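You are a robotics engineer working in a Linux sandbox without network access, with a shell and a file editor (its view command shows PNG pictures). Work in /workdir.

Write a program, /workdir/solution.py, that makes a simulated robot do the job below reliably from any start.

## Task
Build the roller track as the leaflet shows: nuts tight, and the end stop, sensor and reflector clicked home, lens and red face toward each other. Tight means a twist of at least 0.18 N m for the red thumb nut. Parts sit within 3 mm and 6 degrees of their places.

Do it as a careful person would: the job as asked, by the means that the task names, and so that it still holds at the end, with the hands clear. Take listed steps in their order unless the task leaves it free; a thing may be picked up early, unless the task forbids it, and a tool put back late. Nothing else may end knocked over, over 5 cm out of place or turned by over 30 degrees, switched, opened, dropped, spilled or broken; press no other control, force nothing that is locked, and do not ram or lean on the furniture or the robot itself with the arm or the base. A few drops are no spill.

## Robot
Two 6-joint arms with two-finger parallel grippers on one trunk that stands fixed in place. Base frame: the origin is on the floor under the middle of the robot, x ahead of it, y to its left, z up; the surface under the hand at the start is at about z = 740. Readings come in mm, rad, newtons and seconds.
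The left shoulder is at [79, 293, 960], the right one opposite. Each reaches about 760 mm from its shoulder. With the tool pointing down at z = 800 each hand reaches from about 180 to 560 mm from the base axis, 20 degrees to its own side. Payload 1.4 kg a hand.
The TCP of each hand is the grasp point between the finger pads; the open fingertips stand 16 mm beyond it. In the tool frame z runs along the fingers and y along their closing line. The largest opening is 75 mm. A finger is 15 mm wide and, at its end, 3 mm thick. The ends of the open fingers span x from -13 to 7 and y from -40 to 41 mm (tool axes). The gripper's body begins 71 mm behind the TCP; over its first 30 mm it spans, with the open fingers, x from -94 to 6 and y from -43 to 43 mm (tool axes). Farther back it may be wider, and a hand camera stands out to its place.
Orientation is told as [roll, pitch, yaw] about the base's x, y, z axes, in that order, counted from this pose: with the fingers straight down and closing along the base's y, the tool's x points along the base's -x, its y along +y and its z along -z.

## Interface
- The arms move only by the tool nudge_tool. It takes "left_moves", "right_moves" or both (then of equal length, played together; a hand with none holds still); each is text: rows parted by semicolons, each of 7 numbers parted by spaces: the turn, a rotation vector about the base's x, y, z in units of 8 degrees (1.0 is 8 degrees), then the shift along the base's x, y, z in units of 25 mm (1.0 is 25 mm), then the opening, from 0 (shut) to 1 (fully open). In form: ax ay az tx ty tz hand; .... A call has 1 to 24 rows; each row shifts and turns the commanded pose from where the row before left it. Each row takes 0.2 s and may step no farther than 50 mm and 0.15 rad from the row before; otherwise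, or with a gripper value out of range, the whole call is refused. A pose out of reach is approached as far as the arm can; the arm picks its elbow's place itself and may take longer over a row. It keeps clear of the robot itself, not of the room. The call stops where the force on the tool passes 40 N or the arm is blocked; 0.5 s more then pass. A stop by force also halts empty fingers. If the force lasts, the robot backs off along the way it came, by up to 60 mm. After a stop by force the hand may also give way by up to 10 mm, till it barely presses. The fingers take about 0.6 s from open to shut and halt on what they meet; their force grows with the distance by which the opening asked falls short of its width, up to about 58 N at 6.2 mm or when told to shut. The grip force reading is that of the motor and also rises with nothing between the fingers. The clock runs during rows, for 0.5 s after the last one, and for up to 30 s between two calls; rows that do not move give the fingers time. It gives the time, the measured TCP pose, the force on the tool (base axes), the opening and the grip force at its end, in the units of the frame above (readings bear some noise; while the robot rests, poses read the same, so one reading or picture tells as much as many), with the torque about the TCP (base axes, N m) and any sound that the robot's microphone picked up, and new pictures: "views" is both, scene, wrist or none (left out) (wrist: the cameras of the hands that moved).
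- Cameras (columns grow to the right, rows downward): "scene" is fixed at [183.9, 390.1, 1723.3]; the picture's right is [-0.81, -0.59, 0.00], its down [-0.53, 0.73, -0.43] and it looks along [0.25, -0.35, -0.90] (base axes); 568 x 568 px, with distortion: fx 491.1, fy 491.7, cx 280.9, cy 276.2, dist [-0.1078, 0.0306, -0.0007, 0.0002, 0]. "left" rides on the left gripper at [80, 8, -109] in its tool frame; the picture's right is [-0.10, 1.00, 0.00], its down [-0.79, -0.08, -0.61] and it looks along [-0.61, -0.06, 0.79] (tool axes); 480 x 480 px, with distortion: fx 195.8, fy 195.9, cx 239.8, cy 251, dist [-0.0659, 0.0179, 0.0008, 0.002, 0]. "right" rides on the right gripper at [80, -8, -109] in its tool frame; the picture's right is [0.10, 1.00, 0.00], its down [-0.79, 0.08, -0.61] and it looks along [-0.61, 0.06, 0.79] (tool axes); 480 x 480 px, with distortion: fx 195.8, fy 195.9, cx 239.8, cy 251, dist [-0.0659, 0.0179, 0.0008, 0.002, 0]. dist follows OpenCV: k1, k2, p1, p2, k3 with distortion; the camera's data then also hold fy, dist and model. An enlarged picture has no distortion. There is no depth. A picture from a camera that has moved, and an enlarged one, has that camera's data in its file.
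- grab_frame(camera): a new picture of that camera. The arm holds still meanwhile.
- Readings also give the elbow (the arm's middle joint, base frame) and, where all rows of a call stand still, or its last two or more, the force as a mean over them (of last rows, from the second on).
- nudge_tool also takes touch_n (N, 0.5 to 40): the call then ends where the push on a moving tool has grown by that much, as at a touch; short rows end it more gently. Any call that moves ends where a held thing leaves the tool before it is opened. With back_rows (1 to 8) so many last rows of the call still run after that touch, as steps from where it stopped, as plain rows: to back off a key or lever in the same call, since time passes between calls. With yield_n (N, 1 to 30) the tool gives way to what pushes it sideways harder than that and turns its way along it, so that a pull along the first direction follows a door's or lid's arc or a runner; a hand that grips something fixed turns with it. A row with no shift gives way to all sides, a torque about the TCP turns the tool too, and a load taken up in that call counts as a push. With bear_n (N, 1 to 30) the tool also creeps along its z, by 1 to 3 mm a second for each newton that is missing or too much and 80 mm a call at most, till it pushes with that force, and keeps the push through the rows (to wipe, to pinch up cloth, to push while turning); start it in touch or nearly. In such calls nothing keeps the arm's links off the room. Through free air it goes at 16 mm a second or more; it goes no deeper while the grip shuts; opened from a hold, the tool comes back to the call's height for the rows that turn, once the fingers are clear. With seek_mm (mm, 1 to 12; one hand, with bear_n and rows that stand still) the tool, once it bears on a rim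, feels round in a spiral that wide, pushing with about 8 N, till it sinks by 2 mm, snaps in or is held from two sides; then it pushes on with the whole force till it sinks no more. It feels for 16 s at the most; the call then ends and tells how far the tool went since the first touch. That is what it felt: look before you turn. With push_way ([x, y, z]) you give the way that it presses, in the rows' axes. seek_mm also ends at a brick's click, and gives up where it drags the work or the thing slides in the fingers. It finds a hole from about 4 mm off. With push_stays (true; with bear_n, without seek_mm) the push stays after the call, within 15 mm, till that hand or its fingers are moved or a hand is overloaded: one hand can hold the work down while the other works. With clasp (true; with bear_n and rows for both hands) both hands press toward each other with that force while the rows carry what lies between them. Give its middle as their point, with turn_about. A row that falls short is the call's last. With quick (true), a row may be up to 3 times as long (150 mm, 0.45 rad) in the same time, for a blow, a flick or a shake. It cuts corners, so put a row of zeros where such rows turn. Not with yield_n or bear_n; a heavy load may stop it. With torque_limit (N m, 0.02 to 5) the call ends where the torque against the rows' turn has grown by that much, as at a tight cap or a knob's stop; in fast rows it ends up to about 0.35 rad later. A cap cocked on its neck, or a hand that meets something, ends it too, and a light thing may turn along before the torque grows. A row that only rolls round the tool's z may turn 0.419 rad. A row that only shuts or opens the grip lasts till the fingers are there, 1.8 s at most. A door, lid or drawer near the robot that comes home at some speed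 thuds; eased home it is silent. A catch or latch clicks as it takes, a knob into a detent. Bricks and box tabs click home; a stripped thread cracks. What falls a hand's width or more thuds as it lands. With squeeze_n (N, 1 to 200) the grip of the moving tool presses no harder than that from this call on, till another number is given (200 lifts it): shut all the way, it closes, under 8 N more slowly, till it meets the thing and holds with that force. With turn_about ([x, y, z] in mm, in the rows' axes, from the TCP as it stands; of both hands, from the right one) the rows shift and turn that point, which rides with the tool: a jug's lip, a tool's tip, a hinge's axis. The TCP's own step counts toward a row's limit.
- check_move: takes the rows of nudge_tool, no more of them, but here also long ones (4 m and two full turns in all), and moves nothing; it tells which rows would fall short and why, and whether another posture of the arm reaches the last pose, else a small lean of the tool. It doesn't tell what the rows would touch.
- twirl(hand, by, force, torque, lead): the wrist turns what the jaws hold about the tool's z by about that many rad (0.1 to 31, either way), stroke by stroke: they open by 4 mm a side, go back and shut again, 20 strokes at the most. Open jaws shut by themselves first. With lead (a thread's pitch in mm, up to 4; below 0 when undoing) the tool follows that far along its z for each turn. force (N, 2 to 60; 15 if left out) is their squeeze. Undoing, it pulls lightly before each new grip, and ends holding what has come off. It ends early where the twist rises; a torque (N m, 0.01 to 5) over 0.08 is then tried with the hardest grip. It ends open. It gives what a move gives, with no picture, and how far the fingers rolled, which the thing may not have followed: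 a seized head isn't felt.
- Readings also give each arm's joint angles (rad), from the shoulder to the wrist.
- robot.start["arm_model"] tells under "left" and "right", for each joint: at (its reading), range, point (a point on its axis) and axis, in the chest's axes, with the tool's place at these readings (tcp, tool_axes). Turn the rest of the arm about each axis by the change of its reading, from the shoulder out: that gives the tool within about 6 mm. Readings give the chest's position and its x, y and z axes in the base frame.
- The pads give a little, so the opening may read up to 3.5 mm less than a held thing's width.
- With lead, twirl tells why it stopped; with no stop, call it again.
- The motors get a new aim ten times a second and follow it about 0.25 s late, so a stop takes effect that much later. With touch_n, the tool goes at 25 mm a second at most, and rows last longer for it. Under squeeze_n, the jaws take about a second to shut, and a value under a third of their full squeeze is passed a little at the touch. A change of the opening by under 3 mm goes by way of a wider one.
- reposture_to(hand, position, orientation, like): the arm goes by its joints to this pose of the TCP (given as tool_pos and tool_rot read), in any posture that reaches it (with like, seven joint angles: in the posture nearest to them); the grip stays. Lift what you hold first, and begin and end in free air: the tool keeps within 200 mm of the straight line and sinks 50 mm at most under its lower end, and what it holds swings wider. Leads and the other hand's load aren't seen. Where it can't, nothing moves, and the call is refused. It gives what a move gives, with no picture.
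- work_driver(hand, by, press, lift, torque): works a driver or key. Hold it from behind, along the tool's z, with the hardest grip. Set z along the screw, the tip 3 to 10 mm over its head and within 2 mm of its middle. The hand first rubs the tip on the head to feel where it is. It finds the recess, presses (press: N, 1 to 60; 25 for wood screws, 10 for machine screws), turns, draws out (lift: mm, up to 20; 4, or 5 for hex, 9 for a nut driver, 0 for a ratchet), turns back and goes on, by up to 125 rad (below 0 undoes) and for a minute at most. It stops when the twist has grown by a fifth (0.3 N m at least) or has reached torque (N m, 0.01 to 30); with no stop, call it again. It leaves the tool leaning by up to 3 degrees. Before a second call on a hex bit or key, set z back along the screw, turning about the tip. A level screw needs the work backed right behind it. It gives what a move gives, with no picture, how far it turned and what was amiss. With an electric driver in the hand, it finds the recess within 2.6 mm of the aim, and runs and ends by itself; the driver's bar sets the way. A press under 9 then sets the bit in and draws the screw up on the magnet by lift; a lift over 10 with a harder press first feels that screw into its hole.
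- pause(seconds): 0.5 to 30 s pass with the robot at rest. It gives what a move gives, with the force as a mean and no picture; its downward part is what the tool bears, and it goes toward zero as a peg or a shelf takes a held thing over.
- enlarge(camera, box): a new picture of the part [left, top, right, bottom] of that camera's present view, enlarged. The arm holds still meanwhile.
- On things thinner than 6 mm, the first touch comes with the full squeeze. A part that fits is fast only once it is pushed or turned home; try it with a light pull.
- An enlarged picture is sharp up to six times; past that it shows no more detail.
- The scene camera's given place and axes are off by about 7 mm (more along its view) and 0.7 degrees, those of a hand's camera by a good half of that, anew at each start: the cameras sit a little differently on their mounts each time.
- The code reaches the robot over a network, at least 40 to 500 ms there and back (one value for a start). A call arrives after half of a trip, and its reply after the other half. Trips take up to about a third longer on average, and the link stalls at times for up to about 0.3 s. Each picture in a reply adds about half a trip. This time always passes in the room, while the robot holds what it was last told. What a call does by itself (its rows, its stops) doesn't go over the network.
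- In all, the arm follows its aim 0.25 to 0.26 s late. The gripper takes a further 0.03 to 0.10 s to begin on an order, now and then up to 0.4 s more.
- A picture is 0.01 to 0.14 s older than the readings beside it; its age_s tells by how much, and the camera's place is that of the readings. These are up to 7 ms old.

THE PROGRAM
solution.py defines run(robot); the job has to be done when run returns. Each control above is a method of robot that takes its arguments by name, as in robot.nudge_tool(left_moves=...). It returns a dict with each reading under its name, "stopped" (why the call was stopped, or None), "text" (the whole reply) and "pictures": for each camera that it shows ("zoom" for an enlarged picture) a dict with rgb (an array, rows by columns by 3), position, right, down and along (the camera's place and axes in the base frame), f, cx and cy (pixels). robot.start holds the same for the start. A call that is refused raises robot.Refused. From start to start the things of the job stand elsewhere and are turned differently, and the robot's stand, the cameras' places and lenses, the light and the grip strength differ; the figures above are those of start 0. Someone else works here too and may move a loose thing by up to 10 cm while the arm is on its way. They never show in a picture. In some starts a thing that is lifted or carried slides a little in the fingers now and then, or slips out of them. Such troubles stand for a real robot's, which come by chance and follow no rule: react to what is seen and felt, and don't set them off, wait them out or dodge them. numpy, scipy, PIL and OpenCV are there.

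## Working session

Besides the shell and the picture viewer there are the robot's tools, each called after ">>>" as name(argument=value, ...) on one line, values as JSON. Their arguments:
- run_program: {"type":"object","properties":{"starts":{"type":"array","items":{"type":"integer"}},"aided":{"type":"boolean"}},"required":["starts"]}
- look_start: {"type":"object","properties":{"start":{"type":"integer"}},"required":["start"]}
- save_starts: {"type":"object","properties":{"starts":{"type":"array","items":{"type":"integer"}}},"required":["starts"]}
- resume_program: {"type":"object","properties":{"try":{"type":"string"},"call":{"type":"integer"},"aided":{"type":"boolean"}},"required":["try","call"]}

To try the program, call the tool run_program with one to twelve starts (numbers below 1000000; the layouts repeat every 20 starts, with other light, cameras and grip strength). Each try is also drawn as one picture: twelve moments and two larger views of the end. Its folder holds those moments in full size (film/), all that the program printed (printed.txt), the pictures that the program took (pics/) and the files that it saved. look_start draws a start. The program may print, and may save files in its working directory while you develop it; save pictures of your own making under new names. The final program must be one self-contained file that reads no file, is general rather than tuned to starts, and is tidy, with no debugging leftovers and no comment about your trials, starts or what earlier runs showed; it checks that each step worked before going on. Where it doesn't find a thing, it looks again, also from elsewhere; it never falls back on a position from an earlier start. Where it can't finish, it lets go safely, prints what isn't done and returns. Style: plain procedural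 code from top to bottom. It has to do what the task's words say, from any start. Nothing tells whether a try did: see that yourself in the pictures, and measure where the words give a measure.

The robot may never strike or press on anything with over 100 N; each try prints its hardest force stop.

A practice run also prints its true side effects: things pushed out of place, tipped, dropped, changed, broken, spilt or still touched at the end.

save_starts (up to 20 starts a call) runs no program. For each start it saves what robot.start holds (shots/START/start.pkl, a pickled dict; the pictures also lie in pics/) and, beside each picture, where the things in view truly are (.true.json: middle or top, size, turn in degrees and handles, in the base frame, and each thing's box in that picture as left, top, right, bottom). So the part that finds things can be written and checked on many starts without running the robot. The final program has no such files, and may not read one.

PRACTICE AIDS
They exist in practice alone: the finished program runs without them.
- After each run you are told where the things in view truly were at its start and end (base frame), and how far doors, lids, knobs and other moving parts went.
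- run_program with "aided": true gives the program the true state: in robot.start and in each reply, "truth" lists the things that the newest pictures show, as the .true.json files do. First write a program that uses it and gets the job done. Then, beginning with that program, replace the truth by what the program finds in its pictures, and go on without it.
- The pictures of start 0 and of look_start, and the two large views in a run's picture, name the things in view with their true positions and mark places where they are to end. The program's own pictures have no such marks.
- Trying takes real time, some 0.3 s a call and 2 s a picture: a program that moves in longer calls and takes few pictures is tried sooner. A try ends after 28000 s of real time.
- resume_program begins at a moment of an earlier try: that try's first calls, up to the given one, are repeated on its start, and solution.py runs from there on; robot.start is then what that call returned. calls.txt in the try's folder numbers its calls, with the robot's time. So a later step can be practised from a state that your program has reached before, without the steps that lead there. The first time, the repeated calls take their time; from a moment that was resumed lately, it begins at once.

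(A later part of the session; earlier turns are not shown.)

```bash
cd /workdir && wc -l src/*.py && ls dev runs | head -150
```

```text
   90 src/a_head.py
   47 src/b_kin.py
  222 src/c_models.py
  258 src/d_vision.py
  252 src/e_belief.py
  248 src/f_motion.py
  195 src/g_survey.py
  199 src/h_plan.py
  186 src/i_handle.py
  130 src/j_bring.py
  154 src/k_steps.py
   78 src/z_dev.py
 2059 total
dev:
ba.py
cal3.py
e1.py
e2.py
e3.py
e4.py
e5.py
e6.py
e7.py
ed.py
kin0.py
m1.py
m2.py
mont.py
parts.py
pl.py
plot.py
r1.py
r2.py
r3.py
rp.py
s1.py
s2.py
s3.py
s4.py
t1.py
t10.py
t11.py
t12.py
t13.py
t14.py
t15.py
t16.py
t17.py
t2.py
t20.py
t21.py
t22.py
t23.py
t24.py
t25.py
t26.py
t27.py
t28.py
t3.py
t30.py
t31.py
t32.py
t33.py
t4.py
t40.py
t41.py
t42.py
t43.py
t44.py
t45.py
t5.py
t6.py
t7.py
t8.py
t9.py
undef.py
vl.py
x0.py
x1.py
xx.py

runs:
002_start3
003_start3
004_start3
005_start3
006_start0
006_start1
006_start2
006_start3
006_start4
006_start5
006_start6
006_start7
006_start8
006_start9
007_start0
007_start3
007_start7
008_start3
009_start7
010_start0
010_start1
011_start10
011_start2
011_start3
011_start4
011_start5
011_start6
011_start7
011_start8
011_start9
012_start11
012_start12
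012_start13
012_start14
012_start15
012_start16
012_start17
012_start18
012_start19
013_start0
013_start12
014_start0
014_start12
015_start0
015_start12
015_start2
015_start3
015_start5
015_start8
016_start2
017_start2
018_start2
019_start3
020_start5
021_start3
022_start3
```

```bash
cd /workdir && cat src/a_head.py src/b_kin.py src/c_models.py
```

```text
"""Builds the roller track that the leaflet shows, with two soft arms and their hand cameras.

Lengths are in mm and poses are 4 x 4 matrices in the base frame.  Parts are measured by fitting
edge models to pictures; every fit also refines a model of the arms' errors.
"""
import re
from functools import lru_cache
from itertools import product

import cv2
import numpy as np
from scipy.linalg import eigh
from scipy.spatial import ConvexHull
from scipy.spatial.transform import Rotation

TABLE = 740.0
HANDS = ('left', 'right')
SIDE = {'left': 1, 'right': -1}
UP = np.array([0.0, 0.0, 1.0])


# ---------------------------------------------------------------- geometry

def shift(x=0.0, y=0.0, z=0.0):
    T = np.eye(4)
    T[:3, 3] = x, y, z
    return T


def spin(axis, angle):
    T = np.eye(4)
    j, k = (axis + 1) % 3, (axis + 2) % 3
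    T[j, j] = T[k, k] = np.cos(angle)
    T[k, j] = np.sin(angle)
    T[j, k] = -T[k, j]
    return T


def rot_x(degrees):
    return spin(0, np.radians(degrees))


def rot_y(degrees):
    return spin(1, np.radians(degrees))


def rot_z(degrees):
    return spin(2, np.radians(degrees))


def inverse(T):
    out = np.eye(4)
    out[:3, :3] = T[:3, :3].T
    out[:3, 3] = -T[:3, :3].T @ T[:3, 3]
    return out


def apply(T, points):
    return np.asarray(points, float) @ T[:3, :3].T + T[:3, 3]


def nudged(T, d):
    """T shifted by d[:3] and turned about its own origin by d[3:], both in the outer axes."""
    out = np.eye(4)
    out[:3, :3] = cv2.Rodrigues(np.array(d[3:6], float))[0] @ T[:3, :3]
    out[:3, 3] = T[:3, 3] + d[:3]
    return out


def gap(A, B):
    """The d with nudged(B, d) == A."""
    return np.r_[A[:3, 3] - B[:3, 3], Rotation.from_matrix(A[:3, :3] @ B[:3, :3].T).as_rotvec()]


def unit(v):
    return v / np.maximum(np.linalg.norm(v, axis=-1, keepdims=True), 1e-9)


def yaw_of(T):
    return np.degrees(np.arctan2(T[1, 0], T[0, 0]))


def wrap(degrees, period=360.0):
    return (degrees + period / 2) % period - period / 2


def on_table(x, y, yaw=0.0):
    return shift(x, y, TABLE) @ rot_z(yaw)


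# ---------------------------------------------------------------- arm kinematics

JOINT_LOW = np.array([-2.583, -1.536, 0.26, -1.536, 0.035, -2.059])
JOINT_HIGH = np.array([3.019, 2.059, 3.054, 1.536, 3.107, 2.059])
TOOL_DOWN = rot_y(180)


def chain(hand, q):
    """The tool's pose, and a point on each joint's axis with that axis."""
    s = -SIDE[hand]
    links = ((shift(60, 300 * SIDE[hand], 960), 2, s, 0), (shift(20, 0, 0), 1, 1, 0), (shift(0, 0, 264), 1, 1, 0),
             (shift(-60, 0, 245), 1, 1, 0), (shift(0, 0, 74), 0, s, np.pi / 2), (np.eye(4), 2, s, 0))
    T, points, axes = np.eye(4), [], []
    for (link, axis, sign, zero), angle in zip(links, q):
        T = T @ link @ spin(axis, sign * (angle - zero))
        points.append(T[:3, 3])
        axes.append(sign * T[:3, axis])
    return T @ shift(44, 0, 166.3), np.array(points), np.array(axes)


def forward(hand, q):
    return chain(hand, q)[0]


def jacobian(hand, q):
    T, points, axes = chain(hand, q)
    return T, np.vstack([np.cross(axes, T[:3, 3] - points).T, axes.T])


def joints_for(hand, T):
    """Joint angles for a tool pose or a stack of them; the arm is stretched toward one out of reach."""
    s = -SIDE[hand]
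    x, y, z, place = (T[..., :3, k] for k in range(4))
    wrist = place - 44 * x - 166.3 * z - (60, 300 * SIDE[hand], 960)
    heading = np.arctan2(wrist[..., 1], wrist[..., 0])
    cos, sin = np.cos(heading), np.sin(heading)
    pitch = np.arctan2(cos * z[..., 0] + sin * z[..., 1], -z[..., 2])
    yaw = np.arcsin(np.clip(cos * z[..., 1] - sin * z[..., 0], -1, 1))
    unrolled = -np.stack([np.cos(pitch) * cos, np.cos(pitch) * sin, np.sin(pitch)], -1)
    roll = np.arctan2(-(unrolled * y).sum(-1), (unrolled * x).sum(-1))
    out, up = np.hypot(wrist[..., 0], wrist[..., 1]) - 20 - 74 * np.sin(pitch), wrist[..., 2] + 74 * np.cos(pitch)
    fore, bent = np.hypot(60, 245), np.arctan2(60, 245)
    elbow = np.arccos(np.clip((out ** 2 + up ** 2 - 264 ** 2 - fore ** 2) / (2 * 264 * fore), -1, 1))
    shoulder = np.arctan2(out, up) - np.arctan2(fore * np.sin(elbow), 264 + fore * np.cos(elbow))
    return np.stack([s * heading, shoulder, elbow + bent, np.pi - pitch - shoulder - elbow - bent, np.pi / 2 - s * yaw, s * roll], -1)


# ---------------------------------------------------------------- models of the things

MARK, GREEN, GREY, BLACK, BLUE, YELLOW, RED, ORANGE, WOOD, NOTHING, HAND = range(11)


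def new_model():
    return {'solids': [], 'points': np.zeros((0, 3)), 'tangents': np.zeros((0, 3)), 'tubes': [], 'colours': set()}


def add_line(model, a, b, margin=0.7):
    a, b = np.array(a, float), np.array(b, float)
    length = np.linalg.norm(b - a)
    along = np.linspace(margin, length - margin, max(int(length - 2 * margin) + 1, 1))
    model['points'] = np.vstack([model['points'], a + along[:, None] * (b - a) / length])
    model['tangents'] = np.vstack([model['tangents'], np.tile((b - a) / length, (len(along), 1))])


def add_ring(model, centre, axis, radius):
    u = unit(np.cross(axis, [0.3, 0.5, 0.8]))
    v = np.cross(axis, u)
    angle = np.linspace(0, 2 * np.pi, int(max(24, 6 * radius)), endpoint=False)[:, None]
    model['points'] = np.vstack([model['points'], centre + radius * (np.cos(angle) * u + np.sin(angle) * v)])
    model['tangents'] = np.vstack([model['tangents'], np.cos(angle) * v - np.sin(angle) * u])


def add_hull(model, corners, colour, side_colour=None):
    corners = np.array(corners, float)
    planes = np.unique(np.round(ConvexHull(corners).equations, 5), axis=0)
    colours = np.where(np.abs(planes[:, 2]) < 0.5, side_colour or colour, colour)
    centre = corners.mean(0)
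    model['colours'].add(colour)
    model['solids'].append({'planes': planes, 'colours': colours, 'centre': centre, 'corners': corners,
                            'reach': np.linalg.norm(corners - centre, axis=1).max()})


def add_box(model, xs, ys, zs, colour, edges='all', side_colour=None):
    add_hull(model, [(x, y, z) for x in xs for y in ys for z in zs], colour, side_colour)
    ring = [(xs[0], ys[0]), (xs[1], ys[0]), (xs[1], ys[1]), (xs[0], ys[1])]
    for a, b in zip(ring, ring[1:] + ring[:1]):
        if edges:
            add_line(model, (*a, zs[1]), (*b, zs[1]))
        if edges == 'all':
            add_line(model, (*a, zs[0]), (*b, zs[0]))
            add_line(model, (*a, zs[0]), (*a, zs[1]))


def add_tube(model, a, b, radius, colour, rings=(0, 1), sides=True):
    a, b = np.array(a, float), np.array(b, float)
    axis, half = unit(b - a), np.linalg.norm(b - a) / 2
    model['colours'].add(colour)
    model['solids'].append({'axis': axis, 'half': half, 'radius': radius, 'colour': colour, 'centre': (a + b) / 2,
                            'reach': np.hypot(half, radius)})
    for end in rings:
        add_ring(model, (a, b)[end], axis, radius)
    if sides:
        model['tubes'].append((a, b, radius))


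def both(half, middle=0.0):
    return middle - half, middle + half


def add_hole(model, x, z, radius):
    add_tube(model, (x, 0, z - 1), (x, 0, z + 0.05), radius, MARK, rings=(1,), sides=False)


# In the plate's frame x runs toward the end stop and y away from the label; z starts at the table.
PLATE_TOP, STUD_TOP, SOCKET_TOP = 12.0, 70.0, 24.5
RAIL_HEIGHT, STRIP_HEIGHT, NUT_HEIGHT = 34.0, 12.0, 15.0
STUD_X, STUD_Y = 125.0, 62.0
NOTCHES = 32.0 * np.arange(-3, 4)
CRADLE_NOTCHES = 36.0 * np.arange(-3, 4)
SOCKET_X, SOCKET_Y, SLOT_X = 64.0, 94.0, 156.0


def plate_model():
    model = new_model()
    add_box(model, both(169.6), both(107.5), (0, PLATE_TOP), GREY, edges='top', side_colour=GREEN)
    add_box(model, (-110.2, 9.8), (-100.7, -82.8), (PLATE_TOP, PLATE_TOP + 0.1), MARK, edges='top')
    add_box(model, both(8.75, SLOT_X), both(29.55), (PLATE_TOP, SOCKET_TOP), BLACK)
    for side in (-1, 1):
        add_box(model, both(10.7, SOCKET_X), both(10.7, side * SOCKET_Y), (PLATE_TOP, SOCKET_TOP), BLACK)
        for x in both(STUD_X):
            add_tube(model, (x, side * STUD_Y, PLATE_TOP), (x, side * STUD_Y, STUD_TOP - 0.7), 2.8, GREY)
    return model


def rail_model():
    model, top = new_model(), RAIL_HEIGHT
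    add_box(model, both(140), both(8), (0, 25), BLUE, edges=None)
    ends = [[(-140, 0), (-140, top)]]
    for x in NOTCHES:
        ends += [[(x - 5, top), (x - 3.1, top - 2.3), (x - 3.1, 25)], [(x + 3.1, 25), (x + 3.1, top - 2.3), (x + 5, top)]]
    ends.append([(140, top), (140, 0)])
    for start, end in zip(ends[::2], ends[1::2]):
        add_hull(model, [(x, y, z) for x, z in start + end for y in both(8)], BLUE)
    profile = sum(ends, [])
    for (x, z), (next_x, next_z) in zip(profile, profile[1:] + profile[:1]):
        add_line(model, (x, -8, z), (x, 8, z))
        for y in both(8):
            add_line(model, (x, y, z), (next_x, y, next_z))
    for x in both(STUD_X):
        add_hole(model, x, top, 3.6)
    return model


def strip_model():
    model = new_model()
    add_box(model, both(140), both(8), (0, STRIP_HEIGHT), YELLOW)
    for x in both(STUD_X):
        add_hole(model, x, STRIP_HEIGHT, 3.7)
    return model


def roller_model(colour):
    model = new_model()
    add_tube(model, (-51.7, 0, 0), (51.7, 0, 0), 9, colour)
    for side in (-1, 1):
        add_tube(model, (side * 51.7, 0, 0), (side * 67, 0, 0), 2.5, GREY, rings=(1,))
    return model


def nut_model():
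    model = new_model()
    add_tube(model, (0, 0, 4), (0, 0, NUT_HEIGHT), 12.7, RED)
    add_hole(model, 0, NUT_HEIGHT, 3.2)
    return model


def stop_model():
    model = new_model()
    add_box(model, both(25), both(4), (0, 60), BLACK)
    return model


def sensor_model():
    """The lens looks along +x, and so points the black triangle on top."""
    model = new_model()
    add_box(model, both(5.5), both(5.5), (0, 51), BLACK)
    add_box(model, (-12, 10), both(9.6), (51, 77.5), YELLOW)
    add_tube(model, (10, 0, 64), (12, 0, 64), 4.5, MARK, rings=(1,), sides=False)
    add_hull(model, [(x, y, z) for x, y in ((6, 0), (-8, -5.5), (-8, 5.5)) for z in (77, 77.6)], BLACK)
    return model


def reflector_model():
    """The red face looks along +x."""
    model = new_model()
    add_box(model, both(5.5), both(5.5), (0, 51), BLACK)
    add_box(model, (-4.7, 5.3), both(11.4), (51, 80), BLACK)
    add_box(model, (5.3, 6), both(10.4), (52, 79.3), RED)
    return model


def cradle_model():
    model = new_model()
    add_box(model, both(128), both(62), (0, 4), WOOD, edges=None)
    cuts = np.r_[-128, np.add.outer(CRADLE_NOTCHES, both(3.6)).ravel(), 128]
    for ys in ((-62, -56), (56, 62)):
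        add_box(model, both(128), ys, (4, 17.5), WOOD, edges=None)
        for xs in zip(cuts[::2], cuts[1::2]):
            add_box(model, xs, ys, (17.5, 23.3), WOOD, edges='top')
    return model


def holder_model():
    model = new_model()
    add_box(model, both(95), both(35), (0, 6), WOOD, edges='top', side_colour=GREEN)
    for xs, ys in ((both(9, 65), both(30)), (both(11, -5), both(11)), (both(11, -70), both(11))):
        add_box(model, xs, ys, (6, 14.4), WOOD, edges='top')
    return model


def table_model(outline):
    model = new_model()
    add_hull(model, [(x, y, z) for x, y in outline for z in (-30, 0)], GREEN)
    return model


@lru_cache(maxsize=32)
def finger_model(opening):
    """The true outline of both fingers, in the tool's frame."""
    model = new_model()
    cuts = ((16, 5.7, -5.3, 0, 2.73), (0, 6.4, -19, 0, 5.03), (-12.6, 7.1, -28.9, 0.5, 6.77), (-45, 7.1, -54.4, 1.5, 20.2))
    for side in (-1, 1):
        rings = [[(x, side * (opening / 2 + y), z) for x, y in ((front, inner), (front, outer), (back, inner), (back, inner + 2))]
                 for z, front, back, inner, outer in cuts]
        for low, high in zip(rings, rings[1:]):
            add_hull(model, low + high, BLACK)
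            for a, b in zip(low[:3], high):
                add_line(model, a, b, 0.27)
        for b in rings[0][1:3]:
            add_line(model, rings[0][0], b, 0.27)
    return model


@lru_cache(maxsize=32)
def gripper_model(opening):
    """All of the hand that can run into things."""
    model = new_model()
    model.update(solids=list(finger_model(opening)['solids']), points=finger_model(opening)['points'])
    for side in (-1, 1):
        add_box(model, (-72, 7), sorted((side * opening / 2, side * (opening / 2 + 20))), (-71, -45), BLACK)
    add_box(model, (-94, 7), both(46), (-101, -71), BLACK)
    add_box(model, (-80, 70), both(30), (-190, -101), BLACK)
    add_box(model, both(15, 80), both(22), both(15, -109), BLACK)
    return model


@lru_cache(maxsize=32)
def hand_model(opening):
    """A generous outline of the hand, which tells what it hides."""
    model = new_model()
    for side in (-1, 1):
        corners = ((8, -1.5, 18.5), (8, 5, 18.5), (-8, -1.5, 18.5), (-8, 5, 18.5), (9, -1.5, -71), (9, 27, -50),
                   (9, 27, -71), (-80, -1.5, -71), (-80, 12, -71))
        add_hull(model, [(x, side * (opening / 2 + y), z) for x, y, z in corners], HAND)
    add_box(model, (-96, 10), both(56), (-105, -60), HAND, edges=None)
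    add_tube(model, (-44, 0, -105), (-44, 0, -200), 36, HAND, rings=(), sides=False)
    return model
```

```bash
cd /workdir && cat src/d_vision.py src/e_belief.py
```

```text
# ---------------------------------------------------------------- pictures


def ramp(x, low, high):
    return np.clip((x - low) / (high - low), 0, 1)


def log_colours(rgb):
    """Greenness, warmth and brightness of each pixel."""
    r, g, b = np.moveaxis(np.log(rgb.astype(np.float32) + 5), -1, 0)
    return g - (r + b) / 2, r - b, (r + g + b) / 3


def colour_cast(picture):
    """The camera's cast, told by the green table that fills much of the picture."""
    green, warm, light = log_colours(cv2.blur(picture['rgb'], (5, 5)))
    table = (green > 0.125) & (green < 0.45) & (np.abs(warm) < 0.5) & (light > 3.9)
    for _ in range(3):
        middle = np.median(green[table]), np.median(warm[table])
        table = (np.abs(green - middle[0]) < 0.06) & (np.abs(warm - middle[1]) < 0.1) & (light > 3.9)
    return middle[0] - 0.195, middle[1] + 0.09


def make_view(picture, cast):
    """A picture with its lens data and a soft map for each colour of the kit."""
    rgb = picture['rgb'].astype(np.float32)
    green, warm, light = log_colours(cv2.GaussianBlur(rgb, (0, 0), 0.8))
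    green, warm = green - cast[0], warm - cast[1]
    maps = np.zeros((HAND + 1,) + green.shape, np.float32)
    maps[GREEN] = ramp(green, 0.06, 0.15) * ramp(warm, -0.75, -0.4) * ramp(warm, 0.6, 0.3)
    table = (maps[GREEN] > 0.9) & (light > 3.8)
    light = light - (np.percentile(light[table], 70) if table.sum() > 3000 else 4.6)
    dull = ramp(np.abs(warm), 0.6, 0.35) * ramp(green, -0.25, -0.15)
    maps[BLACK] = ramp(light, -0.45, -0.9) * dull * ramp(green, 0.22, 0.12)
    maps[GREEN] *= 1 - maps[BLACK]
    maps[BLUE] = ramp(warm, -0.35, -0.9)
    strong = ramp(warm, 0.45, 1.0)
    hue = green / np.maximum(warm, 0.3)
    maps[YELLOW] = strong * ramp(hue, 0.14, 0.26)
    maps[RED] = ramp(warm, 0.3, 0.8) * ramp(hue, -0.08, -0.22)
    maps[ORANGE] = strong * ramp(hue, 0.26, 0.14) * ramp(hue, -0.22, -0.08) * ramp(warm, 0.7, 1.1)
    maps[WOOD] = ramp(warm, 0.12, 0.25) * ramp(warm, 1.0, 0.7) * ramp(np.abs(green - 0.03), 0.16, 0.08)
    maps[GREY] = ramp(np.abs(green), 0.15, 0.06) * ramp(np.abs(warm), 0.35, 0.2) * ramp(light, -0.9, -0.45)
    return {'rgb': rgb, 'maps': maps, 'light': light, 'f': np.array([picture['f'], picture.get('fy', picture['f'])]),
            'centre': np.array([picture['cx'], picture['cy']]), 'dist': np.array(picture.get('dist', np.zeros(5)), float),
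            'size': np.array(green.shape[::-1])}


def distort(xy, dist):
    k1, k2, p1, p2, k3 = dist
    x, y = xy[..., 0], xy[..., 1]
    r2 = x * x + y * y
    gain = 1 + r2 * (k1 + r2 * (k2 + r2 * k3))
    return np.stack([x * gain + 2 * p1 * x * y + p2 * (r2 + 2 * x * x), y * gain + p1 * (r2 + 2 * y * y) + 2 * p2 * x * y], -1)


def project(view, points):
    """Pixels of points that are given in the camera's frame."""
    xy = np.clip(points[..., :2] / np.maximum(points[..., 2:], 1e-3), -3, 3)
    return distort(xy, view['dist']) * view['f'] + view['centre']


def rays(view, pixels):
    seen = (np.asarray(pixels, float) - view['centre']) / view['f']
    xy = seen.copy()
    for _ in range(12 if view['dist'].any() else 0):
        xy = xy + 0.9 * (seen - distort(xy, view['dist']))
    return unit(np.concatenate([xy, np.ones(xy.shape[:-1] + (1,))], -1))


def inside(view, pixels, margin=3):
    return np.all((pixels > margin) & (pixels < view['size'] - 1 - margin), axis=-1)


def lookup(image, pixels):
    pixels = pixels.astype(np.float32)
    return cv2.remap(image, pixels[..., 0], pixels[..., 1], cv2.INTER_LINEAR, borderMode=cv2.BORDER_REPLICATE)


def cast_rays(directions, bodies):
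    """What rays from the camera hit first: distance, colour, surface normal and body number.

    bodies are pairs of a model and its pose in the camera's frame."""
    count = len(directions)
    depth, colour = np.full(count, 1e6), np.full(count, NOTHING)
    normal, owner = np.zeros((count, 3)), np.full(count, -1)
    for number, (model, T) in enumerate(bodies):
        origin, local = inverse(T)[:3, 3], directions @ T[:3, :3]
        for solid in model['solids']:
            to_centre = solid['centre'] - origin
            along = local @ to_centre
            near = np.nonzero((to_centre @ to_centre - along ** 2 < solid['reach'] ** 2) & (along > -solid['reach']))[0]
            if not len(near):
                continue
            d = local[near]
            if 'planes' in solid:
                n, offset = solid['planes'][:, :3], solid['planes'][:, 3]
                slope = d @ n.T
                t = -(n @ origin + offset) / np.where(np.abs(slope) < 1e-9, 1e-9, slope)
                entries = np.where(slope < 0, t, -1e9)
                face = entries.argmax(1)
                enter, leave = entries.max(1), np.where(slope >= 0, t, 1e9).min(1)
                faces, shades = n[face], solid['colours'][face]
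            else:
                axis = solid['axis']
                slope, height = d @ axis, to_centre @ axis
                slope = np.where(np.abs(slope) < 1e-9, 1e-9, slope)
                flat, centre = d - slope[:, None] * axis, to_centre - height * axis
                a, b = np.maximum((flat ** 2).sum(1), 1e-12), flat @ centre
                root = b * b - a * (centre @ centre - solid['radius'] ** 2)
                width = np.sqrt(np.maximum(root, 0)) / a
                cap, wall = height / slope - solid['half'] / np.abs(slope), b / a - width
                enter = np.maximum(cap, wall)
                leave = np.where(root > 0, np.minimum(height / slope + solid['half'] / np.abs(slope), b / a + width), -1)
                faces = np.where((cap > wall)[:, None], -np.sign(slope)[:, None] * axis, unit(flat * wall[:, None] - centre))
                shades = np.full(len(d), solid['colour'])
            hit = (enter < leave) & (enter > 0) & (enter < depth[near])
            rows = near[hit]
            depth[rows], colour[rows], owner[rows] = enter[hit], shades[hit], number
            normal[rows] = faces[hit] @ T[:3, :3].T
    return depth, colour, normal, owner


def edge_samples(view, model, T, others, spacing=4.0):
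    """Points on those edges of the model that the camera sees, with the colour on either side."""
    points, tangents = [model['points']], [model['tangents']]
    eye = inverse(T)[:3, 3]
    for a, b, radius in model['tubes']:
        axis, length = unit(b - a), np.linalg.norm(b - a)
        out = eye - a - ((eye - a) @ axis) * axis
        lean = radius / max(np.linalg.norm(out), radius)
        along = np.arange(0.7, length - 0.5)[:, None]
        for sign in (1, -1):
            points.append(a + along * axis + radius * (lean * unit(out) + sign * np.sqrt(1 - lean ** 2) * np.cross(axis, unit(out))))
            tangents.append(np.tile(axis, (len(along), 1)))
    points, tangents = np.vstack(points), np.vstack(tangents)
    seen = apply(T, points)
    pixels = project(view, seen)
    step = project(view, apply(T, points + 0.1 * tangents)) - pixels
    length = np.where((seen[:, 2] > 10) & inside(view, pixels, 5), 10 * np.linalg.norm(step, axis=1), 0)
    keep = np.nonzero(np.diff(np.floor(np.cumsum(np.minimum(length, spacing)) / spacing), prepend=0) > 0)[0]
    points, tangents, seen, pixels = points[keep], tangents[keep], seen[keep], pixels[keep]
    across = unit(step[keep])[:, ::-1] * [-1, 1]
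    probes = pixels + np.array([-2.5, -0.3, 0.3, 2.5])[:, None, None] * across
    depth, colour, normal, owner = cast_rays(rays(view, probes).reshape(-1, 3), [(model, T)] + others)
    depth, colour, owner = (a.reshape(4, -1) for a in (depth, colour, owner))
    normal = normal.reshape(4, -1, 3)
    distance = np.linalg.norm(seen, axis=1)
    slack = 1.5 + 4 * distance / view['f'][0]
    clear = (depth[1:3].min(0) > distance - slack) & (depth[1:3].max(0) > distance - 0.5 * slack) & (owner[1:3] == 0).any(0)
    clear &= (colour[0] == colour[1]) & (colour[2] == colour[3]) & (colour != HAND).all(0)
    flat = ((normal[0] * normal[1]).sum(1) > 0.5) & ((normal[2] * normal[3]).sum(1) > 0.5)
    crease = flat & (((normal[1] * normal[2]).sum(1) < 0.8) | (np.abs(depth[1] - depth[2]) > 2 * slack))
    good = clear & ((colour[1] != colour[2]) | (crease & (colour[1] != GREEN) & (colour[1] != BLACK)))
    colour = np.where(np.isin(colour[1:3], (MARK, NOTHING)).any(0), MARK, colour[1:3])
    return points[good], tangents[good], across[good], colour[0][good], colour[1][good]


def colour_steps(view, places, before, after):
    """How much each place has of the colour before an edge rather than the colour after it."""
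    value = np.zeros(places.shape[:2], np.float32)
    for colours, sign in ((before, 1), (after, -1)):
        for colour in np.unique(colours):
            rows = colours == colour
            value[rows] += sign * lookup(view['maps'][colour], places[rows])
    return value


def find_edges(view, pixels, across, before, after, reach):
    """For each sample the offset (pixels) to the matching edge of the picture, and a weight."""
    span = int(reach) + 5
    offsets = np.arange(-span, span + 0.1, 0.5)
    places = pixels[:, None] + offsets[None, :, None] * across[:, None]
    sideways = 1.2 * across[:, None, ::-1] * [1, -1]
    profile = sum(lookup(view['rgb'], places + k * sideways) for k in (-1, 0, 1)) / 3
    value = colour_steps(view, places, before, after)
    step = sum(np.roll(value, k, 1) - np.roll(value, -k, 1) for k in (2, 4, 6)) / 3
    contrast = np.linalg.norm(np.roll(profile, -3, 1) - np.roll(profile, 3, 1), axis=2)
    same = before == after
    step = np.minimum(step, 1.2) * ramp(contrast, 3, 15) + 0.15 * ramp(contrast, 0, 150) * (step > 0.3)
    step[same] = 0.6 * contrast[same] / (contrast[same] + 12) if reach <= 3 else 0
    step = np.where(np.abs(offsets) <= reach, step * (1 - 0.35 * (offsets / reach) ** 2), 0)
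    best, rows = step.argmax(1), np.arange(len(pixels))
    strength = step[rows, best]
    for _ in range(2):
        window = np.clip(best[:, None] + np.arange(-5, 6), 0, len(offsets) - 1)
        local = profile[rows[:, None], window] ** 2.6    # blur is even in linear light
        slope = (np.diff(local, axis=1) * unit(local[:, -1] - local[:, 0])[:, None]).sum(2)
        slope = np.maximum(slope - 0.3 * slope.max(1, keepdims=True), 0) + 1e-6
        found = offsets[best] + (slope * np.arange(-2.25, 2.3, 0.5)).sum(1) / slope.sum(1)
        best = np.clip(np.round((found + span) * 2).astype(int), 0, len(offsets) - 1)
    return found, ramp(strength, 0.2, 0.6) * np.where(same, 0.5, 1) * inside(view, pixels + found[:, None] * across)


def edge_rows(view, T, points, tangents):
    """Pixels and normals of edge samples, and how a nudge of the body moves each along its normal."""
    seen = apply(T, points)
    pixels = project(view, seen)
    slopes = np.stack([project(view, seen + 0.01 * axis) - pixels for axis in np.eye(3)], -1) / 0.01
    across = unit(np.einsum('nij,nj->ni', slopes, tangents @ T[:3, :3].T))[:, ::-1] * [-1, 1]
    linear = np.einsum('ni,nij->nj', across, slopes)
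    return pixels, across, np.hstack([linear, np.cross(seen - T[:3, 3], linear)])


def best_slide(view, pixels, across, before, after, reach):
    """The shift in the picture that best lays the model's outline on the colours."""
    rows = np.nonzero(before != after)[0]
    rows = rows[::max(1, len(rows) // 150)]
    stride = max(1.5, reach / 16)
    grid = np.mgrid[-16:17, -16:17].reshape(2, -1).T * stride
    grid = grid[np.linalg.norm(grid, axis=1) <= reach]
    score = 0
    for sign in (-1, 1):
        places = (pixels[rows] + sign * (1.5 + stride) * across[rows])[:, None] + grid
        score = score - sign * (colour_steps(view, places, before[rows], after[rows]) * inside(view, places, 0)).mean(0)
    return grid[np.argmax(score * (1 - 0.3 * (grid ** 2).sum(1) / reach ** 2))]


def fit_model(view, model, guess, spread, others):
    """Fits a model's pose in the camera's frame, from a guess with the covariance spread.

    Gives the pose, the information that the picture alone holds about it, the number of samples on
    the outline, the share of them that was found, and that share for the worst way of moving."""
    T, prior = guess, np.linalg.inv(spread)
    failed = {'pose': guess, 'information': np.zeros((6, 6)), 'count': 0, 'share': 0.0, 'support': 0.0}
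    points, tangents, across, before, after = edge_samples(view, model, T, others)
    if (before != after).sum() < 8:
        return failed
    pixels, across, J = edge_rows(view, T, points, tangents)
    doubt = 2.5 * np.sqrt(np.mean(np.einsum('ni,ij,nj->n', J, spread, J)))
    if doubt > 5:
        slide = best_slide(view, pixels, across, before, after, min(1.3 * doubt, 130))
        weight = 20 / len(J) / max(1.5, doubt / 12) ** 2
        T = nudged(T, np.linalg.solve(weight * J.T @ J + prior, weight * J.T @ (across @ slide)))
    reaches = [r for r in (24, 16, 11, 8) if r < 0.6 * doubt] + [6, 4, 3, 2.5, 2]
    for reach in reaches:
        if reach not in (4, 2.5):
            points, tangents, across, before, after = edge_samples(view, model, T, others)
        if (before != after).sum() < 8:
            return failed
        pixels, across, J = edge_rows(view, T, points, tangents)
        found, weight = find_edges(view, pixels, across, before, after, reach)
        noise = max(0.35, reach / 6)
        base = weight * min(0.5, 60 / max(weight.sum(), 1)) / noise ** 2
        d = np.zeros(6)
        for width in (3, 2, 1.5, 1, 1):
            w = base / (1 + ((found - J @ d) / (1.5 * noise * width)) ** 2) ** 2
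            H = (J * w[:, None]).T @ J
            d = np.linalg.solve(H + prior, J.T @ (w * found) + prior @ gap(guess, T))
        T = nudged(T, d)
    outline = before != after
    matched = (weight > 0.3) & (np.abs(found - J @ d) < 1.2)
    told = outline | (before == MARK)
    floor = 3 * np.diag(np.repeat((J ** 2).mean(0).reshape(2, 3).sum(1), 3))
    support = eigh(J[told & matched].T @ J[told & matched] + floor, J[told].T @ J[told] + floor, eigvals_only=True)[0]
    return {'pose': T, 'information': H, 'count': int(outline.sum()), 'share': matched[outline].mean(), 'support': support}


# ---------------------------------------------------------------- what the robot believes

# frames: for each name its parent, its pose there, its model and its six places in the covariance.
# A hand's pose follows from the joint readings, their backlash, steady offsets and a passing wobble.
frames, arms, session = {}, {}, {}
BACKLASH = np.array([35, 10, 8, 8, 10, 12]) * 1e-4
WOBBLE = 0.0028
VIEWS_KEPT = 16
LYING = (4, 4, 0.1, 0.001, 0.001, 0.04)


def camera_mount(hand):
    return shift(80, 8 * SIDE[hand], -109) @ rot_z(5.71 * SIDE[hand]) @ rot_y(-37.7) @ rot_z(90)


def new_slot(sigmas):
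    size = len(session['cov'])
    session['cov'] = np.pad(session['cov'], (0, 6))
    session['cov'][size:, size:] = np.diag(np.square(sigmas))
    return slice(size, size + 6)


def put(name, parent, pose, sigmas, model=None):
    """Enters a thing, or enters it anew, with errors of its own."""
    if name not in frames:
        frames[name] = {'slot': new_slot(sigmas), 'model': None}
    frames[name].update(parent=parent, pose=pose, model=model or frames[name]['model'])
    slot = frames[name]['slot']
    session['cov'][slot] = session['cov'][:, slot] = 0
    doubt(name, sigmas)


def doubt(name, sigmas):
    slot = arms[name]['wobble slot'] if name in HANDS else frames[name]['slot']
    session['cov'][slot, slot] += np.diag(np.square(np.broadcast_to(sigmas, 6)))


def true_joints(hand):
    arm = arms[hand]
    return arm['read'] - arm['play'] * arm['backlash'] + arm['offsets'] + arm['wobble']


def where(name):
    if name is None:
        return np.eye(4)
    return forward(name, true_joints(name)) if name in HANDS else where(frames[name]['parent']) @ frames[name]['pose']


def relative(name, base):
    return inverse(where(base)) @ where(name)


def carried(slopes, start, end):
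    """How a nudge of the pose start moves the pose end that rides on it."""
    return np.vstack([slopes[:3] + np.cross(slopes[3:].T, end[:3, 3] - start[:3, 3]).T, slopes[3:]])


def in_axes(T):
    return np.kron(np.eye(2), T[:3, :3])


def slopes_of(name):
    """How each error in the covariance nudges a frame."""
    slopes = np.zeros((6, len(session['cov'])))
    if name in HANDS:
        arm, J = arms[name], jacobian(name, true_joints(name))[1]
        slopes[:, arm['offsets slot']], slopes[:, arm['wobble slot']], slopes[:, arm['backlash slot']] = J, J, -J * arm['play']
    elif name is not None:
        parent = frames[name]['parent']
        slopes = carried(slopes_of(parent), where(parent), where(name))
        slopes[:, frames[name]['slot']] += in_axes(where(parent))
    return slopes


def relative_slopes(name, base):
    return in_axes(where(base)).T @ (slopes_of(name) - carried(slopes_of(base), where(base), where(name)))


def sigmas_of(name, base='table'):
    slopes = relative_slopes(name, base)
    return np.sqrt(np.abs(np.diag(slopes @ session['cov'] @ slopes.T)))


def tie(name, parent, source=None):
    """Lets a frame ride on a parent, from where it (or source) is now and with the errors of that."""
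    slopes, slot = relative_slopes(source or name, parent), frames[name]['slot']
    cross = slopes @ session['cov']
    own = cross @ slopes.T
    frames[name].update(pose=relative(source or name, parent), parent=parent)
    session['cov'][slot], session['cov'][:, slot] = cross, cross.T
    session['cov'][slot, slot] = own


def absorb(slopes, information, pull):
    """The Kalman step for a measurement in information form."""
    cross = session['cov'] @ slopes.T
    gain = cross @ np.linalg.inv(np.eye(6) + information @ slopes @ cross)
    change = gain @ pull
    cov = session['cov'] - gain @ information @ cross.T
    session['cov'] = (cov + cov.T) / 2
    for frame in frames.values():
        frame['pose'] = nudged(frame['pose'], change[frame['slot']])
    for arm in arms.values():
        for error in ('offsets', 'wobble', 'backlash'):
            arm[error] = arm[error] + change[arm[error + ' slot']]


def read_joints(reply, hand):
    T = shift(*reply[hand + '_tool_pos'])
    T[:3, :3] = Rotation.from_euler('xyz', reply[hand + '_tool_rot']).as_matrix()
    return joints_for(hand, T @ TOOL_DOWN)


def take_readings(reply):
    session['clicked'] |= 'click' in reply.get('text', '').lower()
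    for hand, arm in arms.items():
        step = read_joints(reply, hand) - arm['read']
        arm['read'] = arm['read'] + step
        arm['play'] = np.clip(arm['play'] + step / np.maximum(arm['backlash'], 0.001), -1, 1)
        arm['width'] = reply[hand + '_gripper_width']
        arm['force'] = np.array(reply[hand + '_wrist_force'])
        keep, slot = np.exp(-np.abs(step).sum() / 0.8), arm['wobble slot']
        arm['wobble'] = keep * arm['wobble']
        session['cov'][slot] *= keep
        session['cov'][:, slot] *= keep
        doubt(hand, np.hypot(WOBBLE * np.sqrt(1 - keep ** 2), np.clip(np.abs(step), 0.0003, 0.001)))
    return reply


def begin(robot):
    frames.clear()
    session.update(robot=robot, cov=np.zeros((0, 0)), casts={}, views=0, fitted=[], faced=set(), clicked=False)
    put('table', None, shift(0, 0, TABLE - 1), (0, 0, 3, 0, 0, 0), table_model([(200, -900), (200, 900), (1200, -900), (1200, 900)]))
    for hand in HANDS:
        q = read_joints(robot.start, hand)
        arms[hand] = {'read': q, 'aim': q, 'opening': 75.0, 'holds': None, 'astray': False, 'loaded': False, 'weight': 0.0,
                      'way': np.zeros(6), 'sag': np.zeros(6), 'stick': STICTION, 'push': np.zeros(6),
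                      'play': np.zeros(6), 'offsets': np.zeros(6), 'wobble': np.zeros(6),
                      'backlash': BACKLASH, 'backlash slot': new_slot(0.6 * BACKLASH),
                      'offsets slot': new_slot([0.015, 0.015, 0.015, 0.045, 0.045, 0.045]), 'wobble slot': new_slot([WOBBLE] * 6)}
        put(hand + ' camera', hand, camera_mount(hand), (3.5, 3.5, 3.5, 0.005, 0.005, 0.005))
    take_readings(robot.start)


# ---------------------------------------------------------------- looking

def things(kind=''):
    return [name for name, frame in frames.items() if frame['model'] and name != 'table' and name.startswith(kind)]


def arm_bodies(hand, with_links):
    """Models and poses of the parts of an arm that can hide things."""
    bodies = [(hand_model(arms[hand]['width']), where(hand))]
    if with_links:
        links, points = new_model(), chain(hand, true_joints(hand))[1]
        for a, b in ((points[1], points[2]), (points[2], points[3]), (points[3], points[4]),
                     apply(where(hand), [(90, 0, -100), (-44, 0, -150)])):
            add_tube(links, a, b, 45, HAND, rings=(), sides=False)
        bodies.append((links, np.eye(4)))
    return bodies


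def snap(hand):
    """A new view of a hand's camera; the place it was taken from becomes a frame of its own."""
    picture = session['robot'].grab_frame(camera=hand)['pictures'][hand]
    if hand not in session['casts']:
        session['casts'][hand] = colour_cast(picture)
    view = make_view(picture, session['casts'][hand])
    session['views'] += 1
    frame = f"view {session['views'] % VIEWS_KEPT}"
    put(frame, None, np.eye(4), np.zeros(6))
    tie(frame, None, hand + ' camera')
    to_camera = inverse(where(frame))
    view.update(hand=hand, frame=frame,
                bodies=[(model, to_camera @ T) for side in HANDS for model, T in arm_bodies(side, side != hand)])
    return view


def pixels_of(view, name, points):
    """Where a view shows points of a frame; those behind the camera are left out."""
    seen = apply(relative(name, view['frame']), points)
    return project(view, seen[seen[:, 2] > 0.3 * np.linalg.norm(seen, axis=1)])


def zoom(view, name, points, margin=12):
    """An enlarged view of these points of a frame, or None if they are out of sight."""
    pixels = pixels_of(view, name, points)
    pixels = pixels[inside(view, pixels)]
    if not len(pixels):
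        return None
    half = np.clip(np.ptp(pixels, axis=0).max() / 2 + margin, 40, 200)
    middle = np.clip((pixels.min(0) + pixels.max(0)) / 2, half, view['size'] - half)
    box = [int(round(v)) for v in (*(middle - half), *(middle + half))]
    picture = session['robot'].enlarge(camera=view['hand'], box=box)['pictures']['zoom']
    return {**view, **make_view(picture, session['casts'][view['hand']])}


def surroundings(view, name):
    to_camera = inverse(where(view['frame']))
    return [(frames[thing]['model'], to_camera @ where(thing)) for thing in things() + ['table'] if thing != name] + view['bodies']


def try_fit(view, name, model=None, others=None, slack=0.0):
    """Fits a thing in a view, without believing the result yet; slack (mm) widens the search."""
    guess, slopes = relative(name, view['frame']), relative_slopes(name, view['frame'])
    pixel = np.linalg.norm(guess[:3, 3]) / view['f'][0]
    search = 2 * slopes @ session['cov'] @ slopes.T + np.diag(np.repeat([0.5 * pixel + slack, 0.002 + 0.004 * slack], 3) ** 2)
    fit = fit_model(view, model or frames[name]['model'], guess, search, surroundings(view, name) if others is None else others)
    move = gap(fit['pose'], guess)
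    soften = np.linalg.inv(np.eye(6) + fit['information'] @ np.diag(np.repeat([0.05 + 0.1 * pixel, 0.0007], 3) ** 2))
    return {**fit, 'information': soften @ fit['information'], 'pull': soften @ (fit['information'] + np.linalg.inv(search)) @ move,
            'surprise': move @ np.linalg.solve(search, move), 'merit': fit['share'] + fit['support'], 'slack': slack}


def measure(view, name, blame=None):
    """Fits a thing in a view and takes the result over.  None: not in sight; False: not where expected.

    A surprise is laid on the thing, or on the frame blame."""
    fit = try_fit(view, name)
    for slack in (4, 10):
        if fit['count'] >= 10 and fit['merit'] < 1.45:
            wider = try_fit(view, name, slack=slack)
            fit = wider if wider['merit'] > fit['merit'] + 0.15 and wider['count'] > 0.6 * fit['count'] else fit
    note('fit', view, name, fit)
    if fit['count'] < 10:
        return None
    if fit['share'] < 0.6 or fit['support'] < 0.3:
        return False
    if fit['surprise'] > 20 or fit['slack']:
        doubt(blame or name, (fit['slack'] + np.sqrt(fit['surprise'] / 10)) * np.repeat([1, 0.004], 3))
    absorb(relative_slopes(name, view['frame']), fit['information'], fit['pull'])
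    return True


def likeness(view, model, T):
    """How well a model at the pose T in the camera's frame explains the colours that it covers."""
    outline = project(view, apply(T, model['points']))
    low, high = np.maximum(outline.min(0), 0), np.minimum(outline.max(0), view['size'] - 1)
    pixels = np.stack(np.meshgrid(*np.linspace(low, high, 50).T), -1).reshape(-1, 2)
    colour, owner = cast_rays(rays(view, pixels), [(model, T)] + view['bodies'])[1::2]
    x, y = np.clip(np.round(pixels), 0, view['size'] - 1).astype(int)[(owner == 0) & (colour != MARK)].T
    return view['maps'][colour[(owner == 0) & (colour != MARK)], y, x].sum() / (len(x) + 5)


def measure_fingers(view):
    """Ties the camera to the fingers that it sees."""
    hand = view['hand']
    fit = try_fit(view, hand, finger_model(arms[hand]['width']), [])
    if fit['share'] > 0.7:
        absorb(relative_slopes(hand, view['frame']), fit['information'], fit['pull'])
```

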